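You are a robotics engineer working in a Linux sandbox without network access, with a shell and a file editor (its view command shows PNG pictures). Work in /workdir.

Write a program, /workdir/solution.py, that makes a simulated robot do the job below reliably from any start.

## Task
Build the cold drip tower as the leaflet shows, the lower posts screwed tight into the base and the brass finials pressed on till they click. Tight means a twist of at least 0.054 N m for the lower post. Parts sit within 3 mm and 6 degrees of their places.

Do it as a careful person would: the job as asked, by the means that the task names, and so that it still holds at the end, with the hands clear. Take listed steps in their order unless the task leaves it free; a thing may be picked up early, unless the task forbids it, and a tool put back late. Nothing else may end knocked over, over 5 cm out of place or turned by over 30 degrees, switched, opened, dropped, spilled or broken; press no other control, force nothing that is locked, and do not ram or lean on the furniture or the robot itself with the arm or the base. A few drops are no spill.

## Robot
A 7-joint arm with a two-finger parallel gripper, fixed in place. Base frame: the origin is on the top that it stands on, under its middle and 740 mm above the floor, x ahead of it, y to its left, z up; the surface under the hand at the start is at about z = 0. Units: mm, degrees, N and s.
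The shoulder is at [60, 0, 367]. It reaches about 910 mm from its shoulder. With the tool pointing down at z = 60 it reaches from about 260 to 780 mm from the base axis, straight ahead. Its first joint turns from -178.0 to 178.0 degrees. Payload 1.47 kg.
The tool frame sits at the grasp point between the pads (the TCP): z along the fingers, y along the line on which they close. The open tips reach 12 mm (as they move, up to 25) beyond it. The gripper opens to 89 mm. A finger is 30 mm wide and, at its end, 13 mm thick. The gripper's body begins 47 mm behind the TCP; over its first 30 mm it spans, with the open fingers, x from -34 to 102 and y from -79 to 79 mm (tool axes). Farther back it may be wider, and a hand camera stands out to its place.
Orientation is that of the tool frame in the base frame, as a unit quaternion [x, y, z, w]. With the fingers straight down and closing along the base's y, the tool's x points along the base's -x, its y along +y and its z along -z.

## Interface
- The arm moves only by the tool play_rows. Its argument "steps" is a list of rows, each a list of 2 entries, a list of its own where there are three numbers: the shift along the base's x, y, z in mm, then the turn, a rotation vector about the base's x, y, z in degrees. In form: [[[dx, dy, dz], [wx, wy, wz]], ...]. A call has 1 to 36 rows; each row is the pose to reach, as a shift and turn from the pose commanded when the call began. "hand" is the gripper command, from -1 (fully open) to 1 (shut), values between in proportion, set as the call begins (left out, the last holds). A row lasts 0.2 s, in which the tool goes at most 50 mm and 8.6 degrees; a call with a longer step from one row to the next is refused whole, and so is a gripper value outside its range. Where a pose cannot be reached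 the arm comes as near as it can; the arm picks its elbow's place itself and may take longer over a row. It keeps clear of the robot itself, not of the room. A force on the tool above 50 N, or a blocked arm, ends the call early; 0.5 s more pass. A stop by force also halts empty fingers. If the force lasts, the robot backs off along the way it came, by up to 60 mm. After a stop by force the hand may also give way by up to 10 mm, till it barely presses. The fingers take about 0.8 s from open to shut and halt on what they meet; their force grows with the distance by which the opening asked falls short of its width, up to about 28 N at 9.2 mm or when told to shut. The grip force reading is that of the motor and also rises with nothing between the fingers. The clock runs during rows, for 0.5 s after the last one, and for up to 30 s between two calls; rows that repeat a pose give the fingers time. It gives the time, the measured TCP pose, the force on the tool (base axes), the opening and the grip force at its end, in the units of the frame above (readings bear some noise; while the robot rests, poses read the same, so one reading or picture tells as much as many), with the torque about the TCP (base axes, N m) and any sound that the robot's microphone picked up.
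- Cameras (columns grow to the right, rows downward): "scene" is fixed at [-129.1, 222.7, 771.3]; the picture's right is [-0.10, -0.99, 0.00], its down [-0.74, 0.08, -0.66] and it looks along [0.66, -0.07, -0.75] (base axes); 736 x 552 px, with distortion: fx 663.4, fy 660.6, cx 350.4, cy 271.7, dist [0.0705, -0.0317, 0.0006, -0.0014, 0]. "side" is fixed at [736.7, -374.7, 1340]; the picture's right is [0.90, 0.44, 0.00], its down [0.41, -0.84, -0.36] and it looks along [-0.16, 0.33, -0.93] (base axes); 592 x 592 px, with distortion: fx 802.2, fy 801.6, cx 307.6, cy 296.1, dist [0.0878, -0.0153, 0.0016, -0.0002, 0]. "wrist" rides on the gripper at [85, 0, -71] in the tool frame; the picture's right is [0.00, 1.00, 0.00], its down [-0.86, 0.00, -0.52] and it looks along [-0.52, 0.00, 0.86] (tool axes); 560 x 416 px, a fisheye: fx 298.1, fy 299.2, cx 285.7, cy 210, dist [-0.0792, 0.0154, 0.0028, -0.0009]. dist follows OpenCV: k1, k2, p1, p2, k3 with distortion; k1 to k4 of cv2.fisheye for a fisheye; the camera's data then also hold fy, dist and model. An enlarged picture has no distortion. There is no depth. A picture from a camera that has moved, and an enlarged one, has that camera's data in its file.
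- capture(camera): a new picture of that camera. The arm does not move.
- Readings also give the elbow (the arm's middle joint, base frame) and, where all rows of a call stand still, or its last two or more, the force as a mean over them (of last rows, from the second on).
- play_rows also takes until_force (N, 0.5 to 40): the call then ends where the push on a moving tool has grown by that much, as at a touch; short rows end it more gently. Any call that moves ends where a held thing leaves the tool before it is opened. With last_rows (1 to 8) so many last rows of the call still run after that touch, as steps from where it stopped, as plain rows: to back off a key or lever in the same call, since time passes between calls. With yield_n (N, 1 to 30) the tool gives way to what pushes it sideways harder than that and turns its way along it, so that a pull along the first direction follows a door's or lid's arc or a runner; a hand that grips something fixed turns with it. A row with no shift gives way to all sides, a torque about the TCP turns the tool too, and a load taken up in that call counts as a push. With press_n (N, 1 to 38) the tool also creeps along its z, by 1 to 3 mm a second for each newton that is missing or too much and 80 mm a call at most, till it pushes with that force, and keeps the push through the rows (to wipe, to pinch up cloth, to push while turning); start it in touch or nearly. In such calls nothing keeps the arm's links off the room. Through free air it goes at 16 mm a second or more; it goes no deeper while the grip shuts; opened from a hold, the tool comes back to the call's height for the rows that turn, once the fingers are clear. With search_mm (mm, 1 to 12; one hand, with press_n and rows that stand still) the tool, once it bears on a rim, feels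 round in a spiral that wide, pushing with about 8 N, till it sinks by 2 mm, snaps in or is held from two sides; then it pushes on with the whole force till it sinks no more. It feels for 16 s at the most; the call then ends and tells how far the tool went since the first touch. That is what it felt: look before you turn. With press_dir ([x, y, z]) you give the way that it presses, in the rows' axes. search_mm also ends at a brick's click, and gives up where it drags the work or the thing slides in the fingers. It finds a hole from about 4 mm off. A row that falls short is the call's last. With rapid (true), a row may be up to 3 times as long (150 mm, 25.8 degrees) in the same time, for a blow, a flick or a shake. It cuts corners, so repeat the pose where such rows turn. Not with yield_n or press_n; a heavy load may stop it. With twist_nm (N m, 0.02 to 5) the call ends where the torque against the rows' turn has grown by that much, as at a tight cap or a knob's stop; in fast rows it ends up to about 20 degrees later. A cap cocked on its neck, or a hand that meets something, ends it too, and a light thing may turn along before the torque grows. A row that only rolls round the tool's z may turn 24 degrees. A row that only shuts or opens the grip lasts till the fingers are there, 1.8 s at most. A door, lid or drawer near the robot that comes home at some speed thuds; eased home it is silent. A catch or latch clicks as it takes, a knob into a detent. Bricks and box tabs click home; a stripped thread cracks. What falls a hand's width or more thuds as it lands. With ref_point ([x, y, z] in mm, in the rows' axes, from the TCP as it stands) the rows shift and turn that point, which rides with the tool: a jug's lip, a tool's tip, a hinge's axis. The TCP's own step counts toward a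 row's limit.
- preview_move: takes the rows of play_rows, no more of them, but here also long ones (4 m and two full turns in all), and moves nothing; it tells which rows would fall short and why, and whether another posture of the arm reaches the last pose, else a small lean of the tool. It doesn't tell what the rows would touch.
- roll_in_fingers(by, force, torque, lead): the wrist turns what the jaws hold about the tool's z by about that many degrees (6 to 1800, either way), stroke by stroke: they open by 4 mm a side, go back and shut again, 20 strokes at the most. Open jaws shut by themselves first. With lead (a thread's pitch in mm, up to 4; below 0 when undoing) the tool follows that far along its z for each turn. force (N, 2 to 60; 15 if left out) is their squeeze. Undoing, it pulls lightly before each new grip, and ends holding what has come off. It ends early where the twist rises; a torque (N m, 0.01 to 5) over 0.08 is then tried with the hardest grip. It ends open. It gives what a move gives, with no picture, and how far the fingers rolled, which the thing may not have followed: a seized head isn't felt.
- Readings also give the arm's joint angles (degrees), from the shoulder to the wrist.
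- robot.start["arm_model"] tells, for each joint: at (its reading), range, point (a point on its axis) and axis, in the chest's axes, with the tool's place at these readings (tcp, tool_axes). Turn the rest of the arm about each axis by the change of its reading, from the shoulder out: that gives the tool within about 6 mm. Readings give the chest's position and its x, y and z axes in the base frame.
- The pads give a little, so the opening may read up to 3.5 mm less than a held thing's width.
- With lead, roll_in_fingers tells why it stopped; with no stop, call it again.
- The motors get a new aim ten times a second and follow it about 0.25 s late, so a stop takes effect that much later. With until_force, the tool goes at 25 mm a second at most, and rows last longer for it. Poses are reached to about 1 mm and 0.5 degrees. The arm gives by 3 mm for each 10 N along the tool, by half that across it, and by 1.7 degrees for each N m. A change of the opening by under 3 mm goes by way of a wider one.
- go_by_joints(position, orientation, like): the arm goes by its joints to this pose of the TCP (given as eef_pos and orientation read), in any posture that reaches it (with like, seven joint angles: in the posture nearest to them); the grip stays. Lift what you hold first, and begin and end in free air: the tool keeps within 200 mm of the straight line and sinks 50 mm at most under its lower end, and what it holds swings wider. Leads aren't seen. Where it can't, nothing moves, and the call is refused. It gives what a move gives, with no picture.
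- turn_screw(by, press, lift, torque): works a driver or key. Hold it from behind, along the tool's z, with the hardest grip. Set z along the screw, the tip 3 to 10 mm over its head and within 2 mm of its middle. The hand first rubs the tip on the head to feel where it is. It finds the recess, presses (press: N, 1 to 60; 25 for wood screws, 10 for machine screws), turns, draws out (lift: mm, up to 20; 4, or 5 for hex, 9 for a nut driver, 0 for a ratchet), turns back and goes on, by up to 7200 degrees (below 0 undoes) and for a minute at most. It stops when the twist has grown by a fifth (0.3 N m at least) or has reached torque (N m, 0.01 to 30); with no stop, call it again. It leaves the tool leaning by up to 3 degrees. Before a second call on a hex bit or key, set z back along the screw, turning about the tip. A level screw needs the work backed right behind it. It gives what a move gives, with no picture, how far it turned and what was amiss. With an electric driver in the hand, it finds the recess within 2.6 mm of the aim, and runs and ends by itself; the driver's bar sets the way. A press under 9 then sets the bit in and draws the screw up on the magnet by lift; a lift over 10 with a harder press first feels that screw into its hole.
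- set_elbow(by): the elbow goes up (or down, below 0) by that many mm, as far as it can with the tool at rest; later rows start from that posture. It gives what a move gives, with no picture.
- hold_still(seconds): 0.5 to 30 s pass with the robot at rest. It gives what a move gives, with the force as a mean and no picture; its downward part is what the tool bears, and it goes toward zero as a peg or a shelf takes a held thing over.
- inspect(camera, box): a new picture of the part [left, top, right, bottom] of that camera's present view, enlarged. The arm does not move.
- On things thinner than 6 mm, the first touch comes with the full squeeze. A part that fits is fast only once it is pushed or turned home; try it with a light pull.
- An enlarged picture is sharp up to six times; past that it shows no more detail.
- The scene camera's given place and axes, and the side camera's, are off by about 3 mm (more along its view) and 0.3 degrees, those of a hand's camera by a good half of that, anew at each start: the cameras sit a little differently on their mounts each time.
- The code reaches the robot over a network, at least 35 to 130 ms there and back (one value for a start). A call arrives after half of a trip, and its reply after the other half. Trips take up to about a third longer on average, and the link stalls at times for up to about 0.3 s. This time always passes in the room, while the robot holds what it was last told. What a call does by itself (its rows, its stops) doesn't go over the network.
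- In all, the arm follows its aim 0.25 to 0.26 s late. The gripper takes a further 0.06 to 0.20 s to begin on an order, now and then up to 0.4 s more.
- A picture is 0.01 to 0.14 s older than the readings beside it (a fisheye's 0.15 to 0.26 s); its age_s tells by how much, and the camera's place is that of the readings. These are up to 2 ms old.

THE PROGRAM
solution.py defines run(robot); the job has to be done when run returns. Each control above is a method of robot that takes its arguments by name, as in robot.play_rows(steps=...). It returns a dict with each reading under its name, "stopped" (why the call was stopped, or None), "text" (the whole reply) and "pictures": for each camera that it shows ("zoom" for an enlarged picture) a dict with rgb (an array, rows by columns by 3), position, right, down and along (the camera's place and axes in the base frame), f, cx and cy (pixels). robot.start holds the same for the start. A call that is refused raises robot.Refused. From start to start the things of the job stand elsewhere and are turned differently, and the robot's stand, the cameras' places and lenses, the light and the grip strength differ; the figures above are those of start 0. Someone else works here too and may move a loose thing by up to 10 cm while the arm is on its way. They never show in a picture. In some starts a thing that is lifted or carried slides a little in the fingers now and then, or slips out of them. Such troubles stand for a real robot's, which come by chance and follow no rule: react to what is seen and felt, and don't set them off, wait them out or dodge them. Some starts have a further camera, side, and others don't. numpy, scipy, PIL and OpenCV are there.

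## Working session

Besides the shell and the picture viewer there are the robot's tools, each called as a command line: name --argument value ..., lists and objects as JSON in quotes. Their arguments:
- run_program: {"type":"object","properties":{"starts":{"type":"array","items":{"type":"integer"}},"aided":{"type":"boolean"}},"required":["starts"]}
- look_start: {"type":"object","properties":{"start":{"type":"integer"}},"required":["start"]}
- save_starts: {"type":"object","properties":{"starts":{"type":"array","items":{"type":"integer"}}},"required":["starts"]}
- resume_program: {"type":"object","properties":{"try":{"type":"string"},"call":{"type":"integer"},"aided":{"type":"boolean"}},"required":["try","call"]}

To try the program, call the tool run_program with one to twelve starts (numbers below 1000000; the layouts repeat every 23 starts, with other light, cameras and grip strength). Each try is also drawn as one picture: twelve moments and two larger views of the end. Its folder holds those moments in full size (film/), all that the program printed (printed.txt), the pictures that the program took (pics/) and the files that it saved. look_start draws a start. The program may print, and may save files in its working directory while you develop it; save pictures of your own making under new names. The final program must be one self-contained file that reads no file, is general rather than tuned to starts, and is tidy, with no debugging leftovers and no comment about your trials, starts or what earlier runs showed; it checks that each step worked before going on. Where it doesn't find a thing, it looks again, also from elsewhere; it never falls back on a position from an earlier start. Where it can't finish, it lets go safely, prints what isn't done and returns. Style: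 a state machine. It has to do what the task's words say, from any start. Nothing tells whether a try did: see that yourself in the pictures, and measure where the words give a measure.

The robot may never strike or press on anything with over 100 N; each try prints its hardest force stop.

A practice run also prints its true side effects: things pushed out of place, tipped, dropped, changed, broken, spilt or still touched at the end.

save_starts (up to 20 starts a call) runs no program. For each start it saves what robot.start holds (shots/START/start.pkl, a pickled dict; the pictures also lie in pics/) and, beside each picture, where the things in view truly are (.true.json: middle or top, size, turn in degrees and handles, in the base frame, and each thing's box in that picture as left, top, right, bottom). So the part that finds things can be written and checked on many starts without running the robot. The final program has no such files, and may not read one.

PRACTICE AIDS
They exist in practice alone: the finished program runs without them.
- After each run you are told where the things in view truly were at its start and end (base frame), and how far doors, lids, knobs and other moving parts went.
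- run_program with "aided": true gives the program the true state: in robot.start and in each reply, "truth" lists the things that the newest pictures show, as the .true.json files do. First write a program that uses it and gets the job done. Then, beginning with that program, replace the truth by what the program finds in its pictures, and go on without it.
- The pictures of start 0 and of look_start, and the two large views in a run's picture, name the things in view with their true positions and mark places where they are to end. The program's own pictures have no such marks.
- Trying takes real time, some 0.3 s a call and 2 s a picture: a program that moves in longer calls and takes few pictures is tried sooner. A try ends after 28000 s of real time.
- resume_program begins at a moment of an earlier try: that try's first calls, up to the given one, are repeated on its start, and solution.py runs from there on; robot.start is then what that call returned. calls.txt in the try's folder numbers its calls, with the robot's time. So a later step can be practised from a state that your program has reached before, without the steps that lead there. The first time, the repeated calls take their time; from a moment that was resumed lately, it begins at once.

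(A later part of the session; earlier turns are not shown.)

run_program --starts '[100,101,102,103,104,105,106,107,108,109,110,111]' --aided false

```text
start 100: the program ran to its end; ended at 1500 s after 600 calls; force stops 0; side effects: none; picture: runs/040_start100/film.png
truly, at the start (base frame, mm): upper post middle [543.0, -270.0, 62.0], turned -45.0 degrees; upper post middle [578.0, -305.0, 62.0], turned -45.0 degrees; upper post middle [614.0, -341.0, 62.0], turned -45.0 degrees; wide holed shelf middle [185.0, -169.0, 30.0], turned -45.0 degrees; narrow holed shelf middle [595.0, -579.0, 30.0], turned -45.0 degrees; small glass carafe middle [297.0, -245.0, 46.0], turned -74.0 degrees; grounds glass middle [362.0, 48.0, 27.0], turned 76.0 degrees; ceramic filter middle [392.0, -61.0, 34.0], turned -68.0 degrees; drip spreader middle [257.0, -23.0, 23.0], turned 160.0 degrees; brass drip valve middle [639.0, -467.0, 35.0], turned 25.0 degrees; water glass middle [513.0, -426.0, 55.0], turned 53.0 degrees; walnut tower lid middle [706.0, -385.0, 27.0], turned -64.0 degrees; lower post middle [423.0, -150.0, 76.0], turned -45.0 degrees; brass finial middle [574.0, -235.0, 24.0], turned -58.0 degrees; lower post middle [458.0, -185.0, 76.0], turned -45.0 degrees; brass finial middle [501.0, -624.0, 12.0], turned 59.0 degrees
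truly, at the end (base frame, mm): upper post middle [437.0, -326.0, 178.0], turned -41.0 degrees; upper post middle [340.0, -352.0, 178.0], turned -63.0 degrees; upper post middle [411.0, -423.0, 178.0], turned -96.0 degrees; wide holed shelf middle [397.0, -367.0, 124.0], turned -45.0 degrees; narrow holed shelf middle [396.0, -367.0, 212.0], turned 75.0 degrees; small glass carafe middle [397.0, -367.0, 57.0], turned -97.0 degrees; grounds glass middle [398.0, -367.0, 130.0], turned 38.0 degrees; ceramic filter middle [398.0, -366.0, 130.0], turned -93.0 degrees; drip spreader middle [398.0, -367.0, 166.0], turned 115.0 degrees; brass drip valve middle [397.0, -368.0, 209.0], turned -19.0 degrees; water glass middle [397.0, -368.0, 261.0], turned 3.0 degrees; walnut tower lid middle [397.0, -368.0, 312.0], turned -79.0 degrees; lower post middle [412.0, -423.0, 83.0], turned -40.0 degrees; brass finial middle [437.0, -326.0, 229.0], turned -118.0 degrees; lower post middle [340.0, -352.0, 83.0], turned -45.0 degrees; brass finial middle [411.0, -423.0, 229.0], turned 95.0 degrees
Setback in approach: the valve is not where it was seen
The tower is built.

start 101: the program ran to its end; ended at 1239 s after 483 calls; force stops 0; side effects: none; picture: runs/040_start101/film.png
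truly, at the start (base frame, mm): upper post middle [543.0, -270.0, 62.0], turned -45.0 degrees; upper post middle [578.0, -305.0, 62.0], turned -45.0 degrees; upper post middle [614.0, -341.0, 62.0], turned -45.0 degrees; wide holed shelf middle [185.0, -169.0, 30.0], turned -45.0 degrees; narrow holed shelf middle [595.0, -579.0, 30.0], turned -45.0 degrees; small glass carafe middle [231.0, -303.0, 46.0], turned 172.0 degrees; grounds glass middle [342.0, -149.0, 44.0], turned 121.0 degrees; ceramic filter middle [446.0, -77.0, 28.0], turned -180.0 degrees; drip spreader middle [277.0, -8.0, 23.0], turned -157.0 degrees; brass drip valve middle [483.0, -534.0, 35.0], turned 15.0 degrees; water glass middle [646.0, -262.0, 43.0], turned -143.0 degrees; walnut tower lid middle [731.0, -473.0, 27.0], turned 175.0 degrees; lower post middle [423.0, -150.0, 76.0], turned -45.0 degrees; brass finial middle [516.0, -339.0, 24.0], turned -114.0 degrees; lower post middle [458.0, -185.0, 76.0], turned -45.0 degrees; brass finial middle [656.0, -410.0, 24.0], turned 101.0 degrees
truly, at the end (base frame, mm): upper post middle [437.0, -325.0, 178.0], turned -53.0 degrees; upper post middle [340.0, -352.0, 178.0], turned -60.0 degrees; upper post middle [412.0, -423.0, 178.0], turned -30.0 degrees; wide holed shelf middle [397.0, -368.0, 124.0], turned -45.0 degrees; narrow holed shelf middle [397.0, -367.0, 212.0], turned 75.0 degrees; small glass carafe middle [396.0, -367.0, 57.0], turned 172.0 degrees; grounds glass middle [397.0, -368.0, 130.0], turned 61.0 degrees; ceramic filter middle [397.0, -369.0, 130.0], turned 96.0 degrees; drip spreader middle [397.0, -368.0, 166.0], turned 158.0 degrees; brass drip valve middle [397.0, -367.0, 209.0], turned 30.0 degrees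; water glass middle [397.0, -368.0, 261.0], turned -157.0 degrees; walnut tower lid middle [397.0, -367.0, 312.0], turned 160.0 degrees; lower post middle [340.0, -352.0, 83.0], turned -25.0 degrees; brass finial middle [412.0, -423.0, 229.0], turned 179.0 degrees; lower post middle [412.0, -423.0, 83.0], turned -42.0 degrees; brass finial middle [340.0, -352.0, 229.0], turned 86.0 degrees
Setback in approach: the carafe is not where it was seen
Setback in approach: the lower post is not where it was seen
The tower is built.

start 102: the program ran to its end; ended at 1291 s after 514 calls; force stops 0; side effects: none; picture: runs/040_start102/film.png
truly, at the start (base frame, mm): upper post middle [575.0, 193.0, 62.0], turned 0.0 degrees; upper post middle [625.0, 193.0, 62.0], turned 0.0 degrees; upper post middle [675.0, 193.0, 62.0], turned 0.0 degrees; wide holed shelf middle [250.0, 11.0, 30.0], turned 0.0 degrees; narrow holed shelf middle [830.0, 11.0, 30.0], turned 0.0 degrees; small glass carafe middle [413.0, -48.0, 46.0], turned -179.0 degrees; grounds glass middle [273.0, 134.0, 44.0], turned 68.0 degrees; ceramic filter middle [315.0, 224.0, 34.0], turned -53.0 degrees; drip spreader middle [195.0, 241.0, 23.0], turned 100.0 degrees; brass drip valve middle [525.0, 267.0, 14.0], turned -7.0 degrees; water glass middle [828.0, 202.0, 55.0], turned 170.0 degrees; walnut tower lid middle [630.0, 263.0, 21.0], turned -164.0 degrees; lower post middle [405.0, 193.0, 76.0], turned 0.0 degrees; brass finial middle [655.0, -101.0, 12.0], turned 8.0 degrees; lower post middle [455.0, 193.0, 76.0], turned 0.0 degrees; brass finial middle [832.0, 134.0, 24.0], turned -58.0 degrees
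truly, at the end (base frame, mm): upper post middle [540.0, 78.0, 178.0], turned 7.0 degrees; upper post middle [490.0, -8.0, 178.0], turned -15.0 degrees; upper post middle [590.0, -9.0, 178.0], turned -43.0 degrees; wide holed shelf middle [540.0, 21.0, 124.0], turned 0.0 degrees; narrow holed shelf middle [540.0, 20.0, 212.0], turned 120.0 degrees; small glass carafe middle [540.0, 21.0, 57.0], turned -179.0 degrees; grounds glass middle [539.0, 21.0, 130.0], turned 68.0 degrees; ceramic filter middle [540.0, 22.0, 130.0], turned -94.0 degrees; drip spreader middle [540.0, 21.0, 166.0], turned 40.0 degrees; brass drip valve middle [541.0, 20.0, 209.0], turned 9.0 degrees; water glass middle [541.0, 20.0, 261.0], turned 157.0 degrees; walnut tower lid middle [542.0, 20.0, 312.0], turned -179.0 degrees; lower post middle [590.0, -9.0, 83.0], turned 2.0 degrees; brass finial middle [490.0, -8.0, 229.0], turned 38.0 degrees; lower post middle [489.0, -8.0, 83.0], turned 17.0 degrees; brass finial middle [590.0, -9.0, 229.0], turned -58.0 degrees
Setback in lift: the part left the fingers
The tower is built.

start 103: the program ran to its end; ended at 1211 s after 490 calls; force stops 0; side effects: none; picture: runs/040_start103/film.png
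truly, at the start (base frame, mm): upper post middle [543.0, -270.0, 62.0], turned -45.0 degrees; upper post middle [578.0, -305.0, 62.0], turned -45.0 degrees; upper post middle [614.0, -341.0, 62.0], turned -45.0 degrees; wide holed shelf middle [185.0, -169.0, 30.0], turned -45.0 degrees; narrow holed shelf middle [595.0, -579.0, 30.0], turned -45.0 degrees; small glass carafe middle [221.0, -312.0, 46.0], turned -175.0 degrees; grounds glass middle [322.0, -264.0, 44.0], turned 33.0 degrees; ceramic filter middle [595.0, -227.0, 28.0], turned 109.0 degrees; drip spreader middle [285.0, 21.0, 23.0], turned 74.0 degrees; brass drip valve middle [418.0, -548.0, 23.0], turned -144.0 degrees; water glass middle [593.0, -413.0, 55.0], turned -128.0 degrees; walnut tower lid middle [750.0, -476.0, 27.0], turned -20.0 degrees; lower post middle [423.0, -150.0, 76.0], turned -45.0 degrees; brass finial middle [472.0, -448.0, 24.0], turned -41.0 degrees; lower post middle [458.0, -185.0, 76.0], turned -45.0 degrees; brass finial middle [438.0, -115.0, 24.0], turned -94.0 degrees
truly, at the end (base frame, mm): upper post middle [437.0, -326.0, 178.0], turned -43.0 degrees; upper post middle [340.0, -351.0, 178.0], turned -53.0 degrees; upper post middle [411.0, -422.0, 178.0], turned -32.0 degrees; wide holed shelf middle [397.0, -366.0, 124.0], turned -45.0 degrees; narrow holed shelf middle [396.0, -367.0, 212.0], turned -45.0 degrees; small glass carafe middle [397.0, -367.0, 57.0], turned 171.0 degrees; grounds glass middle [397.0, -367.0, 130.0], turned 48.0 degrees; ceramic filter middle [397.0, -368.0, 130.0], turned 33.0 degrees; drip spreader middle [398.0, -367.0, 166.0], turned -1.0 degrees; brass drip valve middle [397.0, -367.0, 209.0], turned -173.0 degrees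; water glass middle [397.0, -368.0, 261.0], turned -128.0 degrees; walnut tower lid middle [397.0, -368.0, 312.0], turned -35.0 degrees; lower post middle [412.0, -423.0, 83.0], turned -44.0 degrees; brass finial middle [340.0, -351.0, 229.0], turned -41.0 degrees; lower post middle [437.0, -325.0, 83.0], turned -49.0 degrees; brass finial middle [437.0, -326.0, 229.0], turned -146.0 degrees
Setback in approach: the lower post is not where it was seen
The tower is built.

start 104: the program ran to its end; ended at 1211 s after 478 calls; force stops 0; side effects: none; picture: runs/040_start104/film.png
truly, at the start (base frame, mm): upper post middle [575.0, 193.0, 62.0], turned 0.0 degrees; upper post middle [625.0, 193.0, 62.0], turned 0.0 degrees; upper post middle [675.0, 193.0, 62.0], turned 0.0 degrees; wide holed shelf middle [250.0, 11.0, 30.0], turned 0.0 degrees; narrow holed shelf middle [830.0, 11.0, 30.0], turned 0.0 degrees; small glass carafe middle [418.0, -21.0, 46.0], turned -94.0 degrees; grounds glass middle [614.0, 302.0, 27.0], turned 9.0 degrees; ceramic filter middle [200.0, 142.0, 34.0], turned -97.0 degrees; drip spreader middle [289.0, 242.0, 23.0], turned -5.0 degrees; brass drip valve middle [698.0, -93.0, 23.0], turned -83.0 degrees; water glass middle [666.0, 138.0, 55.0], turned -167.0 degrees; walnut tower lid middle [774.0, 141.0, 27.0], turned -106.0 degrees; lower post middle [405.0, 193.0, 76.0], turned 0.0 degrees; brass finial middle [346.0, 129.0, 24.0], turned -142.0 degrees; lower post middle [455.0, 193.0, 76.0], turned 0.0 degrees; brass finial middle [409.0, 48.0, 24.0], turned 43.0 degrees
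truly, at the end (base frame, mm): upper post middle [540.0, 79.0, 178.0], turned 0.0 degrees; upper post middle [490.0, -8.0, 178.0], turned 0.0 degrees; upper post middle [591.0, -8.0, 178.0], turned -30.0 degrees; wide holed shelf middle [540.0, 20.0, 124.0], turned 0.0 degrees; narrow holed shelf middle [541.0, 21.0, 212.0], turned 0.0 degrees; small glass carafe middle [540.0, 20.0, 57.0], turned -96.0 degrees; grounds glass middle [540.0, 21.0, 130.0], turned 38.0 degrees; ceramic filter middle [540.0, 21.0, 130.0], turned -131.0 degrees; drip spreader middle [540.0, 21.0, 166.0], turned -56.0 degrees; brass drip valve middle [541.0, 21.0, 209.0], turned -98.0 degrees; water glass middle [541.0, 21.0, 261.0], turned 178.0 degrees; walnut tower lid middle [542.0, 21.0, 312.0], turned -91.0 degrees; lower post middle [590.0, -8.0, 83.0], turned 3.0 degrees; brass finial middle [540.0, 79.0, 229.0], turned -172.0 degrees; lower post middle [490.0, -8.0, 83.0], turned 18.0 degrees; brass finial middle [591.0, -8.0, 229.0], turned 2.0 degrees
Setback in approach: the spreader is not where it was seen
The tower is built.

start 105: the program ran to its end; ended at 1367 s after 542 calls; force stops 0; side effects: none; picture: runs/040_start105/film.png
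truly, at the start (base frame, mm): upper post middle [543.0, -270.0, 62.0], turned -45.0 degrees; upper post middle [578.0, -305.0, 62.0], turned -45.0 degrees; upper post middle [614.0, -341.0, 62.0], turned -45.0 degrees; wide holed shelf middle [185.0, -169.0, 30.0], turned -45.0 degrees; narrow holed shelf middle [595.0, -579.0, 30.0], turned -45.0 degrees; small glass carafe middle [267.0, -284.0, 46.0], turned -45.0 degrees; grounds glass middle [303.0, -115.0, 44.0], turned -24.0 degrees; ceramic filter middle [366.0, -159.0, 34.0], turned -132.0 degrees; drip spreader middle [261.0, -22.0, 23.0], turned 139.0 degrees; brass drip valve middle [784.0, -444.0, 35.0], turned -68.0 degrees; water glass middle [419.0, -522.0, 55.0], turned -34.0 degrees; walnut tower lid middle [641.0, -448.0, 27.0], turned 46.0 degrees; lower post middle [423.0, -150.0, 76.0], turned -45.0 degrees; brass finial middle [231.0, 25.0, 12.0], turned 168.0 degrees; lower post middle [458.0, -185.0, 76.0], turned -45.0 degrees; brass finial middle [388.0, -20.0, 12.0], turned -66.0 degrees
truly, at the end (base frame, mm): upper post middle [438.0, -326.0, 178.0], turned -40.0 degrees; upper post middle [341.0, -352.0, 178.0], turned -56.0 degrees; upper post middle [412.0, -423.0, 178.0], turned -102.0 degrees; wide holed shelf middle [397.0, -368.0, 124.0], turned -45.0 degrees; narrow holed shelf middle [397.0, -367.0, 212.0], turned 75.0 degrees; small glass carafe middle [397.0, -367.0, 57.0], turned -16.0 degrees; grounds glass middle [397.0, -368.0, 130.0], turned -69.0 degrees; ceramic filter middle [396.0, -368.0, 130.0], turned -177.0 degrees; drip spreader middle [397.0, -368.0, 166.0], turned 94.0 degrees; brass drip valve middle [397.0, -368.0, 209.0], turned 173.0 degrees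; water glass middle [397.0, -368.0, 261.0], turned -34.0 degrees; walnut tower lid middle [398.0, -369.0, 312.0], turned 31.0 degrees; lower post middle [438.0, -326.0, 83.0], turned -43.0 degrees; brass finial middle [341.0, -352.0, 229.0], turned 138.0 degrees; lower post middle [341.0, -352.0, 83.0], turned -29.0 degrees; brass finial middle [438.0, -326.0, 229.0], turned -36.0 degrees
Setback in approach: the lower post is not where it was seen
Setback in approach: the lower post is not where it was seen
The tower is built.

start 106: the program ran to its end; ended at 1263 s after 476 calls; force stops 0; side effects: none; picture: runs/040_start106/film.png
truly, at the start (base frame, mm): upper post middle [543.0, -270.0, 62.0], turned -45.0 degrees; upper post middle [578.0, -305.0, 62.0], turned -45.0 degrees; upper post middle [614.0, -341.0, 62.0], turned -45.0 degrees; wide holed shelf middle [185.0, -169.0, 30.0], turned -45.0 degrees; narrow holed shelf middle [595.0, -579.0, 30.0], turned -45.0 degrees; small glass carafe middle [223.0, -306.0, 46.0], turned -94.0 degrees; grounds glass middle [270.0, -45.0, 44.0], turned -48.0 degrees; ceramic filter middle [501.0, -130.0, 28.0], turned -115.0 degrees; drip spreader middle [330.0, -102.0, 23.0], turned -146.0 degrees; brass drip valve middle [688.0, -387.0, 35.0], turned -175.0 degrees; water glass middle [519.0, -476.0, 55.0], turned 75.0 degrees; walnut tower lid middle [760.0, -433.0, 27.0], turned -42.0 degrees; lower post middle [423.0, -150.0, 76.0], turned -45.0 degrees; brass finial middle [425.0, -206.0, 24.0], turned -77.0 degrees; lower post middle [458.0, -185.0, 76.0], turned -45.0 degrees; brass finial middle [345.0, 11.0, 12.0], turned -158.0 degrees
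truly, at the end (base frame, mm): upper post middle [437.0, -325.0, 178.0], turned -44.0 degrees; upper post middle [340.0, -351.0, 178.0], turned -53.0 degrees; upper post middle [411.0, -422.0, 178.0], turned -90.0 degrees; wide holed shelf middle [397.0, -367.0, 124.0], turned -45.0 degrees; narrow holed shelf middle [396.0, -366.0, 212.0], turned 75.0 degrees; small glass carafe middle [396.0, -366.0, 57.0], turned -94.0 degrees; grounds glass middle [397.0, -366.0, 130.0], turned -92.0 degrees; ceramic filter middle [397.0, -365.0, 130.0], turned -135.0 degrees; drip spreader middle [398.0, -366.0, 166.0], turned 169.0 degrees; brass drip valve middle [397.0, -366.0, 209.0], turned 155.0 degrees; water glass middle [397.0, -366.0, 261.0], turned 61.0 degrees; walnut tower lid middle [396.0, -366.0, 312.0], turned -12.0 degrees; lower post middle [411.0, -423.0, 83.0], turned -42.0 degrees; brass finial middle [437.0, -325.0, 229.0], turned -88.0 degrees; lower post middle [437.0, -326.0, 83.0], turned -48.0 degrees; brass finial middle [411.0, -422.0, 229.0], turned -128.0 degrees
Setback in approach: the lower post is not where it was seen
The tower is built.

start 107: the program ran to its end; ended at 1393 s after 557 calls; force stops 0; side effects: none; picture: runs/040_start107/film.png
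truly, at the start (base frame, mm): upper post middle [575.0, 193.0, 62.0], turned 0.0 degrees; upper post middle [625.0, 193.0, 62.0], turned 0.0 degrees; upper post middle [675.0, 193.0, 62.0], turned 0.0 degrees; wide holed shelf middle [250.0, 11.0, 30.0], turned 0.0 degrees; narrow holed shelf middle [830.0, 11.0, 30.0], turned 0.0 degrees; small glass carafe middle [413.0, -63.0, 46.0], turned 170.0 degrees; grounds glass middle [515.0, 300.0, 27.0], turned -4.0 degrees; ceramic filter middle [162.0, 172.0, 34.0], turned 80.0 degrees; drip spreader middle [307.0, 230.0, 23.0], turned 157.0 degrees; brass drip valve middle [657.0, 286.0, 23.0], turned 134.0 degrees; water glass middle [690.0, 83.0, 55.0], turned 0.0 degrees; walnut tower lid middle [836.0, 162.0, 27.0], turned -14.0 degrees; lower post middle [405.0, 193.0, 76.0], turned 0.0 degrees; brass finial middle [666.0, -72.0, 24.0], turned 128.0 degrees; lower post middle [455.0, 193.0, 76.0], turned 0.0 degrees; brass finial middle [260.0, 120.0, 24.0], turned -117.0 degrees
truly, at the end (base frame, mm): upper post middle [489.0, -9.0, 178.0], turned -30.0 degrees; upper post middle [539.0, 78.0, 178.0], turned 3.0 degrees; upper post middle [590.0, -9.0, 178.0], turned -51.0 degrees; wide holed shelf middle [540.0, 20.0, 124.0], turned 0.0 degrees; narrow holed shelf middle [540.0, 20.0, 212.0], turned 0.0 degrees; small glass carafe middle [539.0, 20.0, 57.0], turned 171.0 degrees; grounds glass middle [540.0, 19.0, 130.0], turned -54.0 degrees; ceramic filter middle [540.0, 19.0, 130.0], turned 19.0 degrees; drip spreader middle [540.0, 19.0, 166.0], turned 132.0 degrees; brass drip valve middle [540.0, 21.0, 209.0], turned 88.0 degrees; water glass middle [540.0, 21.0, 261.0], turned 5.0 degrees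; walnut tower lid middle [539.0, 21.0, 312.0], turned 1.0 degrees; lower post middle [489.0, -9.0, 83.0], turned 2.0 degrees; brass finial middle [590.0, -9.0, 229.0], turned 146.0 degrees; lower post middle [590.0, -9.0, 83.0], turned 1.0 degrees; brass finial middle [489.0, -9.0, 229.0], turned -161.0 degrees
Setback in approach: the lower post is not where it was seen
Setback in verify: the grounds glass does not sit in its seat
Setback in approach: the upper post is not where it was seen
The tower is built.

start 108: the program ran to its end; ended at 279 s after 12 calls; force stops 0; side effects: none; picture: runs/040_start108/film.png
truly, at the start (base frame, mm): upper post middle [575.0, 193.0, 62.0], turned 0.0 degrees; upper post middle [625.0, 193.0, 62.0], turned 0.0 degrees; upper post middle [675.0, 193.0, 62.0], turned 0.0 degrees; wide holed shelf middle [250.0, 11.0, 30.0], turned 0.0 degrees; narrow holed shelf middle [830.0, 11.0, 30.0], turned 0.0 degrees; small glass carafe middle [390.0, -12.0, 46.0], turned 0.0 degrees; grounds glass middle [365.0, 61.0, 43.0], turned -122.0 degrees; ceramic filter middle [355.0, 186.0, 34.0], turned -101.0 degrees; drip spreader middle [201.0, 219.0, 23.0], turned 151.0 degrees; brass drip valve middle [748.0, 150.0, 35.0], turned -167.0 degrees; water glass middle [681.0, 58.0, 55.0], turned 97.0 degrees; walnut tower lid middle [843.0, 220.0, 27.0], turned -89.0 degrees; lower post middle [405.0, 193.0, 76.0], turned 0.0 degrees; brass finial middle [262.0, 166.0, 24.0], turned -5.0 degrees; lower post middle [455.0, 193.0, 76.0], turned 0.0 degrees; brass finial middle [632.0, -87.0, 12.0], turned 40.0 degrees
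truly, at the end (base frame, mm): upper post middle [575.0, 193.0, 62.0], turned 0.0 degrees; upper post middle [625.0, 193.0, 62.0], turned 0.0 degrees; upper post middle [675.0, 193.0, 62.0], turned 0.0 degrees; wide holed shelf middle [250.0, 11.0, 30.0], turned 0.0 degrees; narrow holed shelf middle [830.0, 11.0, 30.0], turned 0.0 degrees; small glass carafe middle [390.0, -12.0, 46.0], turned 0.0 degrees; grounds glass middle [365.0, 61.0, 43.0], turned -122.0 degrees; ceramic filter middle [355.0, 186.0, 34.0], turned -101.0 degrees; drip spreader middle [201.0, 219.0, 23.0], turned 151.0 degrees; brass drip valve middle [748.0, 150.0, 35.0], turned -167.0 degrees; water glass middle [681.0, 58.0, 55.0], turned 97.0 degrees; walnut tower lid middle [843.0, 220.0, 27.0], turned -89.0 degrees; lower post middle [405.0, 193.0, 76.0], turned 0.0 degrees; brass finial middle [262.0, 166.0, 24.0], turned -5.0 degrees; lower post middle [455.0, 193.0, 76.0], turned 0.0 degrees; brass finial middle [632.0, -87.0, 12.0], turned 40.0 degrees
Setback in survey: the camera cannot be taken to where it should look from
Setback in survey: the camera cannot be taken to where it should look from
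Setback in survey: the camera cannot be taken to where it should look from
Setback in survey: the camera cannot be taken to where it should look from
Setback in survey: the camera cannot be taken to where it should look from
Setback in survey: the camera cannot be taken to where it should look from
Setback in survey: the camera cannot be taken to where it should look from
Setback in survey: the camera cannot be taken to where it should look from
Setback in survey: the camera cannot be taken to where it should look from
Setback in survey: the camera cannot be taken to where it should look from
Setback in survey: the camera cannot be taken to where it should look from
Setback in survey: the camera cannot be taken to where it should look from
Not done: carafe, lower post, lower post, lower post, wide shelf, grounds glass, filter, spreader, upper post, upper post, upper post, narrow shelf, finial, finial, finial, valve, water glass, lid

start 109: the program ran to its end; ended at 1387 s after 585 calls; force stops 0; side effects: none; picture: runs/040_start109/film.png
truly, at the start (base frame, mm): upper post middle [543.0, -270.0, 62.0], turned -45.0 degrees; upper post middle [578.0, -305.0, 62.0], turned -45.0 degrees; upper post middle [614.0, -341.0, 62.0], turned -45.0 degrees; wide holed shelf middle [185.0, -169.0, 30.0], turned -45.0 degrees; narrow holed shelf middle [595.0, -579.0, 30.0], turned -45.0 degrees; small glass carafe middle [290.0, -274.0, 46.0], turned 43.0 degrees; grounds glass middle [509.0, -111.0, 28.0], turned 134.0 degrees; ceramic filter middle [433.0, -95.0, 34.0], turned 155.0 degrees; drip spreader middle [260.0, 30.0, 23.0], turned 151.0 degrees; brass drip valve middle [423.0, -486.0, 26.0], turned -89.0 degrees; water glass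 middle [740.0, -525.0, 55.0], turned 68.0 degrees; walnut tower lid middle [636.0, -245.0, 15.0], turned 147.0 degrees; lower post middle [423.0, -150.0, 76.0], turned -45.0 degrees; brass finial middle [567.0, -365.0, 24.0], turned -25.0 degrees; lower post middle [458.0, -185.0, 76.0], turned -45.0 degrees; brass finial middle [320.0, -153.0, 24.0], turned -21.0 degrees
truly, at the end (base frame, mm): upper post middle [438.0, -326.0, 178.0], turned -45.0 degrees; upper post middle [341.0, -352.0, 178.0], turned -53.0 degrees; upper post middle [412.0, -423.0, 178.0], turned -127.0 degrees; wide holed shelf middle [397.0, -367.0, 124.0], turned -45.0 degrees; narrow holed shelf middle [397.0, -367.0, 212.0], turned 75.0 degrees; small glass carafe middle [397.0, -368.0, 57.0], turned 43.0 degrees; grounds glass middle [397.0, -367.0, 130.0], turned -85.0 degrees; ceramic filter middle [397.0, -368.0, 130.0], turned 116.0 degrees; drip spreader middle [397.0, -368.0, 166.0], turned 101.0 degrees; brass drip valve middle [397.0, -367.0, 209.0], turned 39.0 degrees; water glass middle [396.0, -368.0, 261.0], turned 158.0 degrees; walnut tower lid middle [397.0, -367.0, 312.0], turned 107.0 degrees; lower post middle [341.0, -352.0, 83.0], turned -44.0 degrees; brass finial middle [341.0, -352.0, 229.0], turned -62.0 degrees; lower post middle [411.0, -423.0, 83.0], turned -29.0 degrees; brass finial middle [438.0, -326.0, 229.0], turned -31.0 degrees
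Setback in carry: the part left the fingers
The tower is built.

start 110: the program ran to its end; ended at 1119 s after 461 calls; force stops 0; side effects: none; picture: runs/040_start110/film.png
truly, at the start (base frame, mm): upper post middle [575.0, 193.0, 62.0], turned 0.0 degrees; upper post middle [625.0, 193.0, 62.0], turned 0.0 degrees; upper post middle [675.0, 193.0, 62.0], turned 0.0 degrees; wide holed shelf middle [250.0, 11.0, 30.0], turned 0.0 degrees; narrow holed shelf middle [830.0, 11.0, 30.0], turned 0.0 degrees; small glass carafe middle [374.0, -61.0, 46.0], turned -22.0 degrees; grounds glass middle [393.0, 44.0, 43.0], turned 108.0 degrees; ceramic filter middle [340.0, 202.0, 34.0], turned -164.0 degrees; drip spreader middle [246.0, 206.0, 23.0], turned 45.0 degrees; brass drip valve middle [569.0, 283.0, 14.0], turned -34.0 degrees; water glass middle [690.0, 34.0, 55.0], turned 122.0 degrees; walnut tower lid middle [775.0, 139.0, 27.0], turned 133.0 degrees; lower post middle [405.0, 193.0, 76.0], turned 0.0 degrees; brass finial middle [296.0, -88.0, 12.0], turned 127.0 degrees; lower post middle [455.0, 193.0, 76.0], turned 0.0 degrees; brass finial middle [710.0, -98.0, 12.0], turned 140.0 degrees
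truly, at the end (base frame, mm): upper post middle [540.0, 79.0, 178.0], turned 0.0 degrees; upper post middle [490.0, -8.0, 178.0], turned -15.0 degrees; upper post middle [590.0, -8.0, 178.0], turned 0.0 degrees; wide holed shelf middle [540.0, 21.0, 124.0], turned 0.0 degrees; narrow holed shelf middle [540.0, 21.0, 212.0], turned -120.0 degrees; small glass carafe middle [541.0, 21.0, 57.0], turned -22.0 degrees; grounds glass middle [540.0, 21.0, 130.0], turned 152.0 degrees; ceramic filter middle [539.0, 21.0, 130.0], turned 162.0 degrees; drip spreader middle [541.0, 21.0, 166.0], turned -15.0 degrees; brass drip valve middle [540.0, 22.0, 209.0], turned -37.0 degrees; water glass middle [541.0, 22.0, 261.0], turned 107.0 degrees; walnut tower lid middle [541.0, 21.0, 312.0], turned 148.0 degrees; lower post middle [590.0, -8.0, 83.0], turned -17.0 degrees; brass finial middle [490.0, -9.0, 229.0], turned -84.0 degrees; lower post middle [490.0, -8.0, 83.0], turned 18.0 degrees; brass finial middle [540.0, 79.0, 229.0], turned -160.0 degrees
The tower is built.

start 111: the program ran to its end; ended at 1254 s after 519 calls; force stops 0; side effects: none; picture: runs/040_start111/film.png
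truly, at the start (base frame, mm): upper post middle [543.0, -270.0, 62.0], turned -45.0 degrees; upper post middle [578.0, -305.0, 62.0], turned -45.0 degrees; upper post middle [614.0, -341.0, 62.0], turned -45.0 degrees; wide holed shelf middle [185.0, -169.0, 30.0], turned -45.0 degrees; narrow holed shelf middle [595.0, -579.0, 30.0], turned -45.0 degrees; small glass carafe middle [283.0, -288.0, 46.0], turned 163.0 degrees; grounds glass middle [335.0, -217.0, 46.0], turned -45.0 degrees; ceramic filter middle [332.0, -64.0, 34.0], turned -101.0 degrees; drip spreader middle [268.0, 13.0, 23.0], turned 105.0 degrees; brass drip valve middle [476.0, -493.0, 36.0], turned -45.0 degrees; water glass middle [586.0, -408.0, 55.0], turned 146.0 degrees; walnut tower lid middle [741.0, -423.0, 27.0], turned -140.0 degrees; lower post middle [423.0, -150.0, 76.0], turned -45.0 degrees; brass finial middle [599.0, -227.0, 12.0], turned -168.0 degrees; lower post middle [458.0, -185.0, 76.0], turned -45.0 degrees; brass finial middle [331.0, -151.0, 24.0], turned -130.0 degrees
truly, at the end (base frame, mm): upper post middle [437.0, -326.0, 178.0], turned -38.0 degrees; upper post middle [340.0, -352.0, 178.0], turned -61.0 degrees; upper post middle [411.0, -423.0, 178.0], turned -30.0 degrees; wide holed shelf middle [396.0, -367.0, 124.0], turned -45.0 degrees; narrow holed shelf middle [396.0, -367.0, 212.0], turned -45.0 degrees; small glass carafe middle [396.0, -366.0, 57.0], turned 162.0 degrees; grounds glass middle [396.0, -367.0, 130.0], turned -85.0 degrees; ceramic filter middle [395.0, -368.0, 130.0], turned -147.0 degrees; drip spreader middle [396.0, -368.0, 166.0], turned 45.0 degrees; brass drip valve middle [396.0, -367.0, 209.0], turned 0.0 degrees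; water glass middle [397.0, -367.0, 261.0], turned 116.0 degrees; walnut tower lid middle [397.0, -367.0, 312.0], turned -110.0 degrees; lower post middle [437.0, -326.0, 83.0], turned -46.0 degrees; brass finial middle [340.0, -352.0, 229.0], turned 133.0 degrees; lower post middle [411.0, -423.0, 83.0], turned -46.0 degrees; brass finial middle [437.0, -326.0, 229.0], turned -136.0 degrees
Setback in approach: the carafe is not where it was seen
Setback in approach: the lower post is not where it was seen
Setback in approach: the lower post is not where it was seen
The tower is built.
```

```bash
cd /workdir && cat runs/040_start108/calls.txt | cut -c1-200; ls runs/040_start108 runs/040_start108/pics; cat src/2_vision.py | sed -n 1,330p
```

```text
1 0.1 s inspect
2 21.6 s inspect
3 45.7 s inspect
4 71.6 s inspect
5 95.0 s inspect
6 121.1 s inspect
7 144.7 s inspect
8 168.9 s inspect
9 199.0 s inspect
10 222.2 s inspect
11 248.7 s inspect
12 278.7 s inspect
runs/040_start108:
calls.txt
film
film.png
pics
printed.txt
solution.py

runs/040_start108/pics:
000_scene.json
000_scene.png
000_side.json
000_side.png
000_wrist.json
000_wrist.png
001_zoom.json
001_zoom.png
002_zoom.json
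002_zoom.png
004_zoom.json
004_zoom.png
006_zoom.json
006_zoom.png
008_zoom.json
008_zoom.png
010_zoom.json
010_zoom.png
012_zoom.json
012_zoom.png
014_zoom.json
014_zoom.png
016_zoom.json
016_zoom.png
018_zoom.json
018_zoom.png
020_zoom.json
020_zoom.png
022_zoom.json
022_zoom.png
# ------------------------------------------------------------------------------------------------
# Vision
# ------------------------------------------------------------------------------------------------


def ramp(values, low, high):
    return np.clip((values - low) / (high - low), 0, 1)


def sample(image, pixels):
    """The image's values at the pixels (rows of points), and zero outside it."""
    pixels = np.clip(pixels, -9, 9999).astype(np.float32)
    return cv2.remap(image, pixels[..., 0], pixels[..., 1], cv2.INTER_LINEAR)


def fill(image, pixels, value):
    hull = cv2.convexHull((8 * pixels + 0.5).astype(np.int32).reshape(-1, 2))
    cv2.fillConvexPoly(image, hull, value, cv2.LINE_8, 3)


def grown(mask, radius):
    return cv2.dilate(mask, cv2.getStructuringElement(cv2.MORPH_ELLIPSE, (2 * radius + 1,) * 2))


def silhouette(body, view, size=None, zoom=1, offset=0):
    """An image of the body with 1 + its material in each pixel, and 0 round it."""
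    image = np.zeros(size or view.size, np.uint8)
    pixels, depths = view.project(transform(body.pose, body.shape.circles))
    pixels, depths = pixels * zoom + offset, depths.mean(1)
    for i, material in sorted(body.shape.bands, key=lambda band: -depths[band[0]] - depths[band[0] + 1]):
        fill(image, pixels[i:i + 2], 1 + material)
    if body.shape in SHELVES:
        fill(image, 0.4 * (pixels[0] + pixels[-2]) + 0.2 * pixels[[0, -2]].mean((0, 1)), 0)
    return image


class Lens:
    """What is learnt about a camera: how it sits on its mount, and the board's colour in it."""

    def __init__(self):
        self.mount, self.board_colour = np.eye(4), None


class View:
    """An enlarged picture, which has no distortion."""

    def __init__(self, picture, lens, tool=None, opening=None):
        self.image = cv2.GaussianBlur(picture["rgb"].astype(np.float32), (0, 0), 0.8)
        self.size = self.image.shape[:2]
        self.focal, self.middle = picture["f"], np.array([picture["cx"], picture["cy"]])
        self.lens, self.given = lens, shift(picture["position"])
        left, _, right = np.linalg.svd(np.column_stack([picture[k] for k in ("right", "down", "along")]))
        self.given[:3, :3] = left @ right
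        fingers = np.zeros(self.size, np.uint8)
        for side in (1, -1) if tool is not None else ():
            lever = [0, side * (opening / 2 + 36), fingertip(opening) - 60]
            corners = np.r_[finger_corners(opening, side), [lever + 9 * X, lever - 9 * X]]
            palm = lattice([29], [0, 45 * side], [-46.5, -80]).reshape(-1, 3)
            for piece in (corners, palm):
                fill(fingers, self.project(transform(tool, piece))[0], 1)
        self.free = 1 - grown(fingers, int(self.focal / 100) + 1).astype(np.float32)

    @property
    def camera(self):
        return self.given @ self.lens.mount

    @property
    def eye(self):
        return self.camera[:3, 3]

    def project(self, points):
        """The pixels and the depths of the points."""
        camera = self.camera
        local = (points - camera[:3, 3]) @ camera[:3, :3]
        return self.focal * local[..., :2] / np.maximum(local[..., 2:], 1) + self.middle, local[..., 2]

    def at(self, image, points):
        return sample(image, self.project(points)[0])

    def pixel_size(self, point):
        return max(self.project(point)[1], 1) / self.focal

    def shows(self, body):
        """The share of the body that is in the picture and not behind the fingers."""
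        return self.at(self.free, transform(body.pose, body.shape.skin[None, :, :3])).mean()

    def tints(self):
        """How much lighter, redder and yellower than the board each pixel is, as logarithms."""
        red, green, blue = cv2.split(np.log((self.image + 3) / (self.lens.board_colour + 3)).astype("f"))
        return green, red - green, green - blue

    def paleness(self):
        """How much each pixel looks like paper or cloth, with what is printed on it."""
        _, warm, yellow = self.tints()
        pale = ramp(-warm - 0.5 * yellow, 0.03, 0.12) * self.free
        return cv2.morphologyEx(pale, cv2.MORPH_CLOSE, np.ones((int(self.focal / 24) * 2 + 1,) * 2))

    def materials(self):
        """How much each pixel looks like brass, walnut, glass, and steel or ceramic."""
        light, warm, yellow = self.tints()
        brass = ramp(yellow - 0.9 * warm, 0.15, 0.27) * ramp(warm, -0.16, -0.08) * ramp(yellow, 0.05, 0.2)
        tinted = ramp(yellow - 1.8 * warm, 0.05, 0.13)
        glass = ramp(-warm, 0.04, 0.1) * tinted * (1 - brass) * ramp(light, -1.3, -0.9)
        pale = ramp(-warm, 0.05, 0.1) * (1 - tinted) * ramp(yellow - 1.8 * warm, -0.16, -0.08)
        coarse = cv2.resize(self.image[..., 1], None, fx=120 / self.focal, fy=120 / self.focal)
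        around = cv2.resize(cv2.medianBlur(coarse.astype(np.uint8), 17), self.size[::-1]) + 3.0
        reddish = 1.5 * warm - yellow - 0.15 * light + 0.4 * np.log(around / (self.image[..., 1] + 3)).clip(0)
        walnut = ramp(reddish, 0.17, 0.27) * ramp(-light, 0.1, 0.3) * (1 - np.maximum(pale, brass + glass))
        walnut = walnut.astype("f")
        return cv2.merge([brass, walnut, glass, pale]) * self.free[..., None]


Edges = namedtuple("Edges", "points slopes offsets strengths pixel")


def find_edges(view, body, others, reach):
    """The picture's strongest edges across each visible point of the body's contour.

    offsets are in pixels; slopes tell how many pixels the contour moves as its point moves.
    """
    camera, eye, pixel = view.camera, view.eye, view.pixel_size(body.centre)
    points, directions = body.shape.contour(body.local(eye), min(5 * pixel, body.shape.size / 5))
    points, directions = transform(body.pose, points), directions @ body.pose[:3, :3].T
    seen = view.at(view.free, points[None])[0] > 0.99
    sight = unit(body.centre - eye)
    for other in others:
        in_line = norm(np.cross(other.centre - eye, sight)) < other.shape.size + body.shape.size
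        if in_line and other is not body and getattr(other.shape, "material", GLASS) != GLASS:
            seen &= ~other.shape.hides(other.local(points - 0.5 * sight), other.local(eye))
    if seen.sum() < 12:
        return None
    points, directions = points[seen], directions[seen]
    pixels, depths = view.project(points)
    along = unit(view.project(points + 0.1 * directions)[0] - pixels)
    across = along[:, ::-1] * [1, -1]
    slopes = np.c_[view.focal * across, -np.sum(across * (pixels - view.middle), 1)] / depths[:, None]
    steps = np.arange(-int(reach / pixel) - 4, int(reach / pixel) + 5)
    lines = pixels[:, None] + steps[:, None] * across[:, None]
    profile = sum(sample(view.image, lines + aside * along[:, None]) for aside in (-1.5, 0, 1.5)) / 3
    change = norm(profile[:, 2:] - profile[:, :-2], axis=2)
    before, peak, after = change[:, :-2], change[:, 1:-1], change[:, 2:]
    contrast = np.where((peak > before) & (peak >= after), peak, 0) / (profile[:, 2:-2].mean(2) + 25)
    offsets = steps[2:-2] + np.clip(0.5 * (before - after) / np.minimum(before - 2 * peak + after, -1e-6), -1, 1)
    best = np.argsort(-contrast, 1)[:, :6]
    contrast, offsets = np.take_along_axis(contrast, best, 1), np.take_along_axis(offsets, best, 1)
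    return Edges(points, slopes @ camera[:3, :3].T, offsets, contrast ** 2 / (contrast ** 2 + 0.06 ** 2), pixel)


def edge_score(body, views, others=()):
    """The share of the body's contour that lies on edges of the pictures."""
    shares, counts = [0], [1e-9]
    for edges in filter(None, (find_edges(view, body, others, 1) for view in views)):
        slack = np.hypot(0.9, 0.3 / edges.pixel)
        shares.append(np.max(edges.strengths * np.exp(-0.5 * (edges.offsets / slack) ** 2), 1).mean())
        counts.append(len(edges.points) * edges.pixel)
    return np.average(shares, weights=counts)


def slide(body, views, others, reach, axes=None):
    """Shifts the body, by reach at most along the axes (or its own), to where most edges lie under it."""
    offsets = lattice(*[np.linspace(-r, r, 2 * int(r / (0.5 + r / 8)) + 1) for r in reach]).reshape(-1, 3)
    offsets, votes = offsets @ (body.pose if axes is None else axes)[:3, :3].T, 0
    for edges in filter(None, (find_edges(view, body, others, 0.8 * max(reach)) for view in views)):
        span = np.arange(-40, 41) * max(reach) / 40 / edges.pixel
        misses = (edges.offsets[..., None] - span) / np.hypot(0.8, 0.5 / edges.pixel)
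        table = np.max(edges.strengths[..., None] * np.exp(-0.5 * misses ** 2), 1).astype("f")
        columns = (edges.slopes @ offsets.T) / span[41] + 40
        rows = np.broadcast_to(np.arange(len(table))[:, None], columns.shape)
        votes = votes + edges.pixel * sample(table, np.stack([columns, rows], -1)).sum(0)
    body.pose = shift(offsets[np.argmax(votes - 1e-3 * norm(offsets, axis=1))]) @ body.pose


def fit(body, views, spread, others=(), reaches=(3, 1.5, 0.8), axes=None, lens=None):
    """Moves the body till its contour lies on the pictures' edges.

    spread is how far it may be off, along and about the axes (its own, if none are given).
    With a lens, that camera's place on its mount is fitted along with the body.
    """
    axes = (body.pose if axes is None else axes)[:3, :3]
    stiffness = 1 / np.r_[spread, [2, 2, 2, 0.2, 0.2, 0.2] if lens else [1e-4] * 6] ** 2
    total = np.r_[np.zeros(6), twist(np.eye(4), lens.mount) if lens else np.zeros(6)]
    for reach in reaches:
        found = []
        for view in views:
            edges = find_edges(view, body, others, 1.5 * reach)
            if edges:
                columns = [sign * np.c_[edges.slopes @ base,
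                                        np.radians(np.cross(edges.points - pivot, edges.slopes)) @ base]
                           for sign, pivot, base in ((1, body.centre, axes), (-1, view.eye, view.camera[:3, :3]))]
                trust = min(1, 40 / len(edges.points)) / (0.35 ** 2 + (0.2 / edges.pixel) ** 2)
                found.append((edges, np.hstack(columns), trust))
        change = np.zeros(12)
        for k in range(8):
            matrix, pull = np.diag(stiffness), -stiffness * total
            for edges, slopes, trust in found:
                width = max(0.7, 0.5 * 0.85 ** k * reach / edges.pixel)
                votes = edges.strengths * np.exp(-0.5 * ((edges.offsets - (slopes @ change)[:, None]) / width) ** 2)
                weights = trust / (votes.sum(1) + 0.15)
                matrix = matrix + slopes.T @ (slopes * (weights * votes.sum(1))[:, None])
                pull = pull + slopes.T @ (weights * np.sum(votes * edges.offsets, 1))
            change = np.linalg.solve(matrix, pull)
        total += change
        middle = shift(body.shape.height / 2 * Z)
        body.pose = twisted(body.pose @ middle, np.r_[axes @ change[:3], axes @ change[3:6]]) @ inv(middle)
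        if lens:
            lens.mount = twisted(np.eye(4), total[6:])


def align_holes(body, views):
    """Turns a base or shelf about its axis till its three holes lie on those in the pictures."""
    if body.axis[2] < 0:
        body.pose = body.pose @ shift(body.shape.height * Z) @ turn(Y, 180)
    poses = body.pose @ turn(Z, np.arange(-60, 60, 1.0))
    inner, outer = (transform(poses, (body.shape.holes[:3, None] + radius * circle(12)).reshape(-1, 3))
                    for radius in (2.5, 6))
    contrast = 0
    for view in views:
        steps = np.log((view.at(view.image, inner) + 10) / (view.at(view.image, outer) + 10))
        contrast = contrast + np.sum(np.minimum(norm(steps, axis=2), 0.6) * (view.at(view.free, outer) > 0.99), 1)
    body.pose = poses[np.argmax(contrast)]


def end_for_end(body):
    """The post or finial turned round, with its shaft where it was."""
    shaft = body.shape.outline[body.shape.outline[:, 0] == body.shape.radius, 1]
    span = shaft.min() + shaft.max() if body.shape in POSTS else body.shape.height
    return Body(body.shape, body.pose @ shift(span * Z) @ turn(Y, 180))


def leaning_axes(axis, lean, count):
    """Directions all round the axis, leaning from it by that angle."""
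    across = np.eye(3)[np.argmin(np.abs(axis))]
    spokes = circle(count) @ frame(0 * Z, axis, across)[:3, :3].T
    return list(np.cos(np.radians(lean)) * axis + np.sin(np.radians(lean)) * spokes)


@cache
def all_axes(step):
    """Directions all over the sphere, about that angle apart."""
    return [Z, -Z] + [axis for lean in range(step, 180, step)
                      for axis in leaning_axes(Z, lean, 2 + int(288 / step * np.sin(np.radians(lean))))]


Match = namedtuple("Match", "score body")
FAIR, SURE, GOOD = 0.5, 0.62, 0.68
CLOSE_SCORE = {BRASS: 0.45, WALNUT: 0.45, GLASS: 0.33, PALE: 0.45}  # least edge scores in a close view


def best_of(matches):
    return max(matches, key=lambda match: match.score, default=Match(0, None))


class Finder:
    """Looks for parts in several views at once, by the colours that no known thing accounts for.

    A pose whose colours suit it less well than the gate is not looked at closely.
    """

    def __init__(self, views, scene, known, gate=0.27):
        self.views, self.scene, self.known, self.gate = views, scene, [], gate
        self.evidence = [view.materials() for view in views]
        self.valid = [cv2.merge([view.free] * 3 + [view.free * scene.wood_mask(view)]) for view in views]
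        for body in known:
            self.account_for(body)

    def account_for(self, body):
        self.known.append(body)
        for view, evidence, valid in zip(self.views, self.evidence, self.valid):
            if view.shows(body) > 0:
                margin = 1 + int(1.5 / view.pixel_size(body.centre))
                covered = grown(silhouette(body, view), margin) > 0
                in_front = evidence[covered]
                in_front[:, body.shape.materials] = 0
                valid[covered] *= in_front

    def seeds(self, shape, region, count):
        """The places in the region where most of the shape's materials gather in all views."""
        step = np.clip(shape.radius / 2.5, 4, 10)
        grid = lattice(*[np.arange(low, high, step) for low, high in np.transpose(region)])
        points = transform(self.scene.base.pose, grid.reshape(len(grid), -1, 3))
        votes, seen = 0, 0
        for view, evidence, valid in zip(self.views, self.evidence, self.valid):
            votes = votes + view.at((evidence * valid)[..., shape.materials].max(2), points)
            seen = seen + view.at(np.maximum(valid[..., shape.material], 0.5 * view.free), points)
        share = ramp(votes / np.maximum(seen, 1.8), 0.5, 0.9).ravel()
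        points = points.reshape(-1, 3)
        lit = np.flatnonzero(share)
        balls = np.c_[points[lit], 0 * lit][:, None]
        share[lit] *= (clearance(balls, self.scene.fixtures) > 1) & (clearance(balls, STAND) > 30)
        blur, untried = np.array([shape.radius, shape.radius, shape.height / 2]) / step / 1.8, True
        for way in range(3 if shape in POSTS else 1):
            mass = ndimage.gaussian_filter(share.reshape(grid.shape[:3]), np.roll(blur, way), mode="constant")
            for _ in range(count):
                best = np.argmax(mass.ravel() * untried)
                if mass.flat[best] < 0.1:
                    break
                yield points[best]
                untried &= norm((points - points[best]) * [1, 1, 0.4], axis=1) > 1.3 * shape.radius + 12

    def sweep(self, shape, centre, axes, reach):
        """For each axis, the body within reach of the centre whose silhouettes suit the colours best."""
        scale = min(shape.size / (12 if len(axes) > 20 else 20), shape.radius / 3)
        half, play = int(1.3 * shape.size / scale) + 3, int(1.5 * reach / scale) + 1
        span = np.arange(fft.next_fast_len(2 * (half + play) + 1, real=True)) - half - play
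        offsets = lattice(*[np.linspace(-reach, reach, 15)] * 3).reshape(225, 15, 3)
        bodies = [posed(shape, centre, axis) for axis in axes]
        scores, count = np.zeros((len(axes), 225, 15), "f"), 1e-6
        for view, evidence, valid in zip(self.views, self.evidence, self.valid):
            if view.shows(bodies[0]) < 0.3:
                continue
            middle, zoom = view.project(centre)[0], view.pixel_size(centre) / scale
            pixels = lattice(span, span)[..., ::-1] / zoom + middle
            patch = (0.3 + (sample(evidence, pixels) - 0.3) * sample(valid, pixels))[..., shape.materials]
            labels = np.array([silhouette(body, view, (2 * half + 1,) * 2, zoom, half - zoom * middle)
                               for body in bodies])
            rims = np.array([(grown(label, 2) > 0) & (label == 0) for label in labels])
            area = np.count_nonzero(labels, axis=(1, 2), keepdims=True).astype("f")
            layers = [(patch[..., i], (labels == 1 + m) / area) for i, m in enumerate(shape.materials)]
            layers.append((patch.max(2), rims / -rims.sum((1, 2), "f", keepdims=True)))
            spectrum = sum(fft.rfft2(layer) * fft.rfft2(kernels, layer.shape).conj() for layer, kernels in layers)
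            places = (view.project(centre + offsets)[0] - middle) * zoom + play
            scores += [sample(fits, places) for fits in fft.irfft2(spectrum, patch.shape[:2])]
            count += 1
        matches = [Match(score.max() / count, posed(shape, centre + offsets.reshape(-1, 3)[score.argmax()], axis))
                   for score, axis in zip(scores, axes)]
        return sorted(matches, key=lambda match: -match.score)

    def colour_score(self, body):
        """How much more of the body's materials there is inside its silhouettes than round them."""
        shape, sums = body.shape, np.zeros(5)
```

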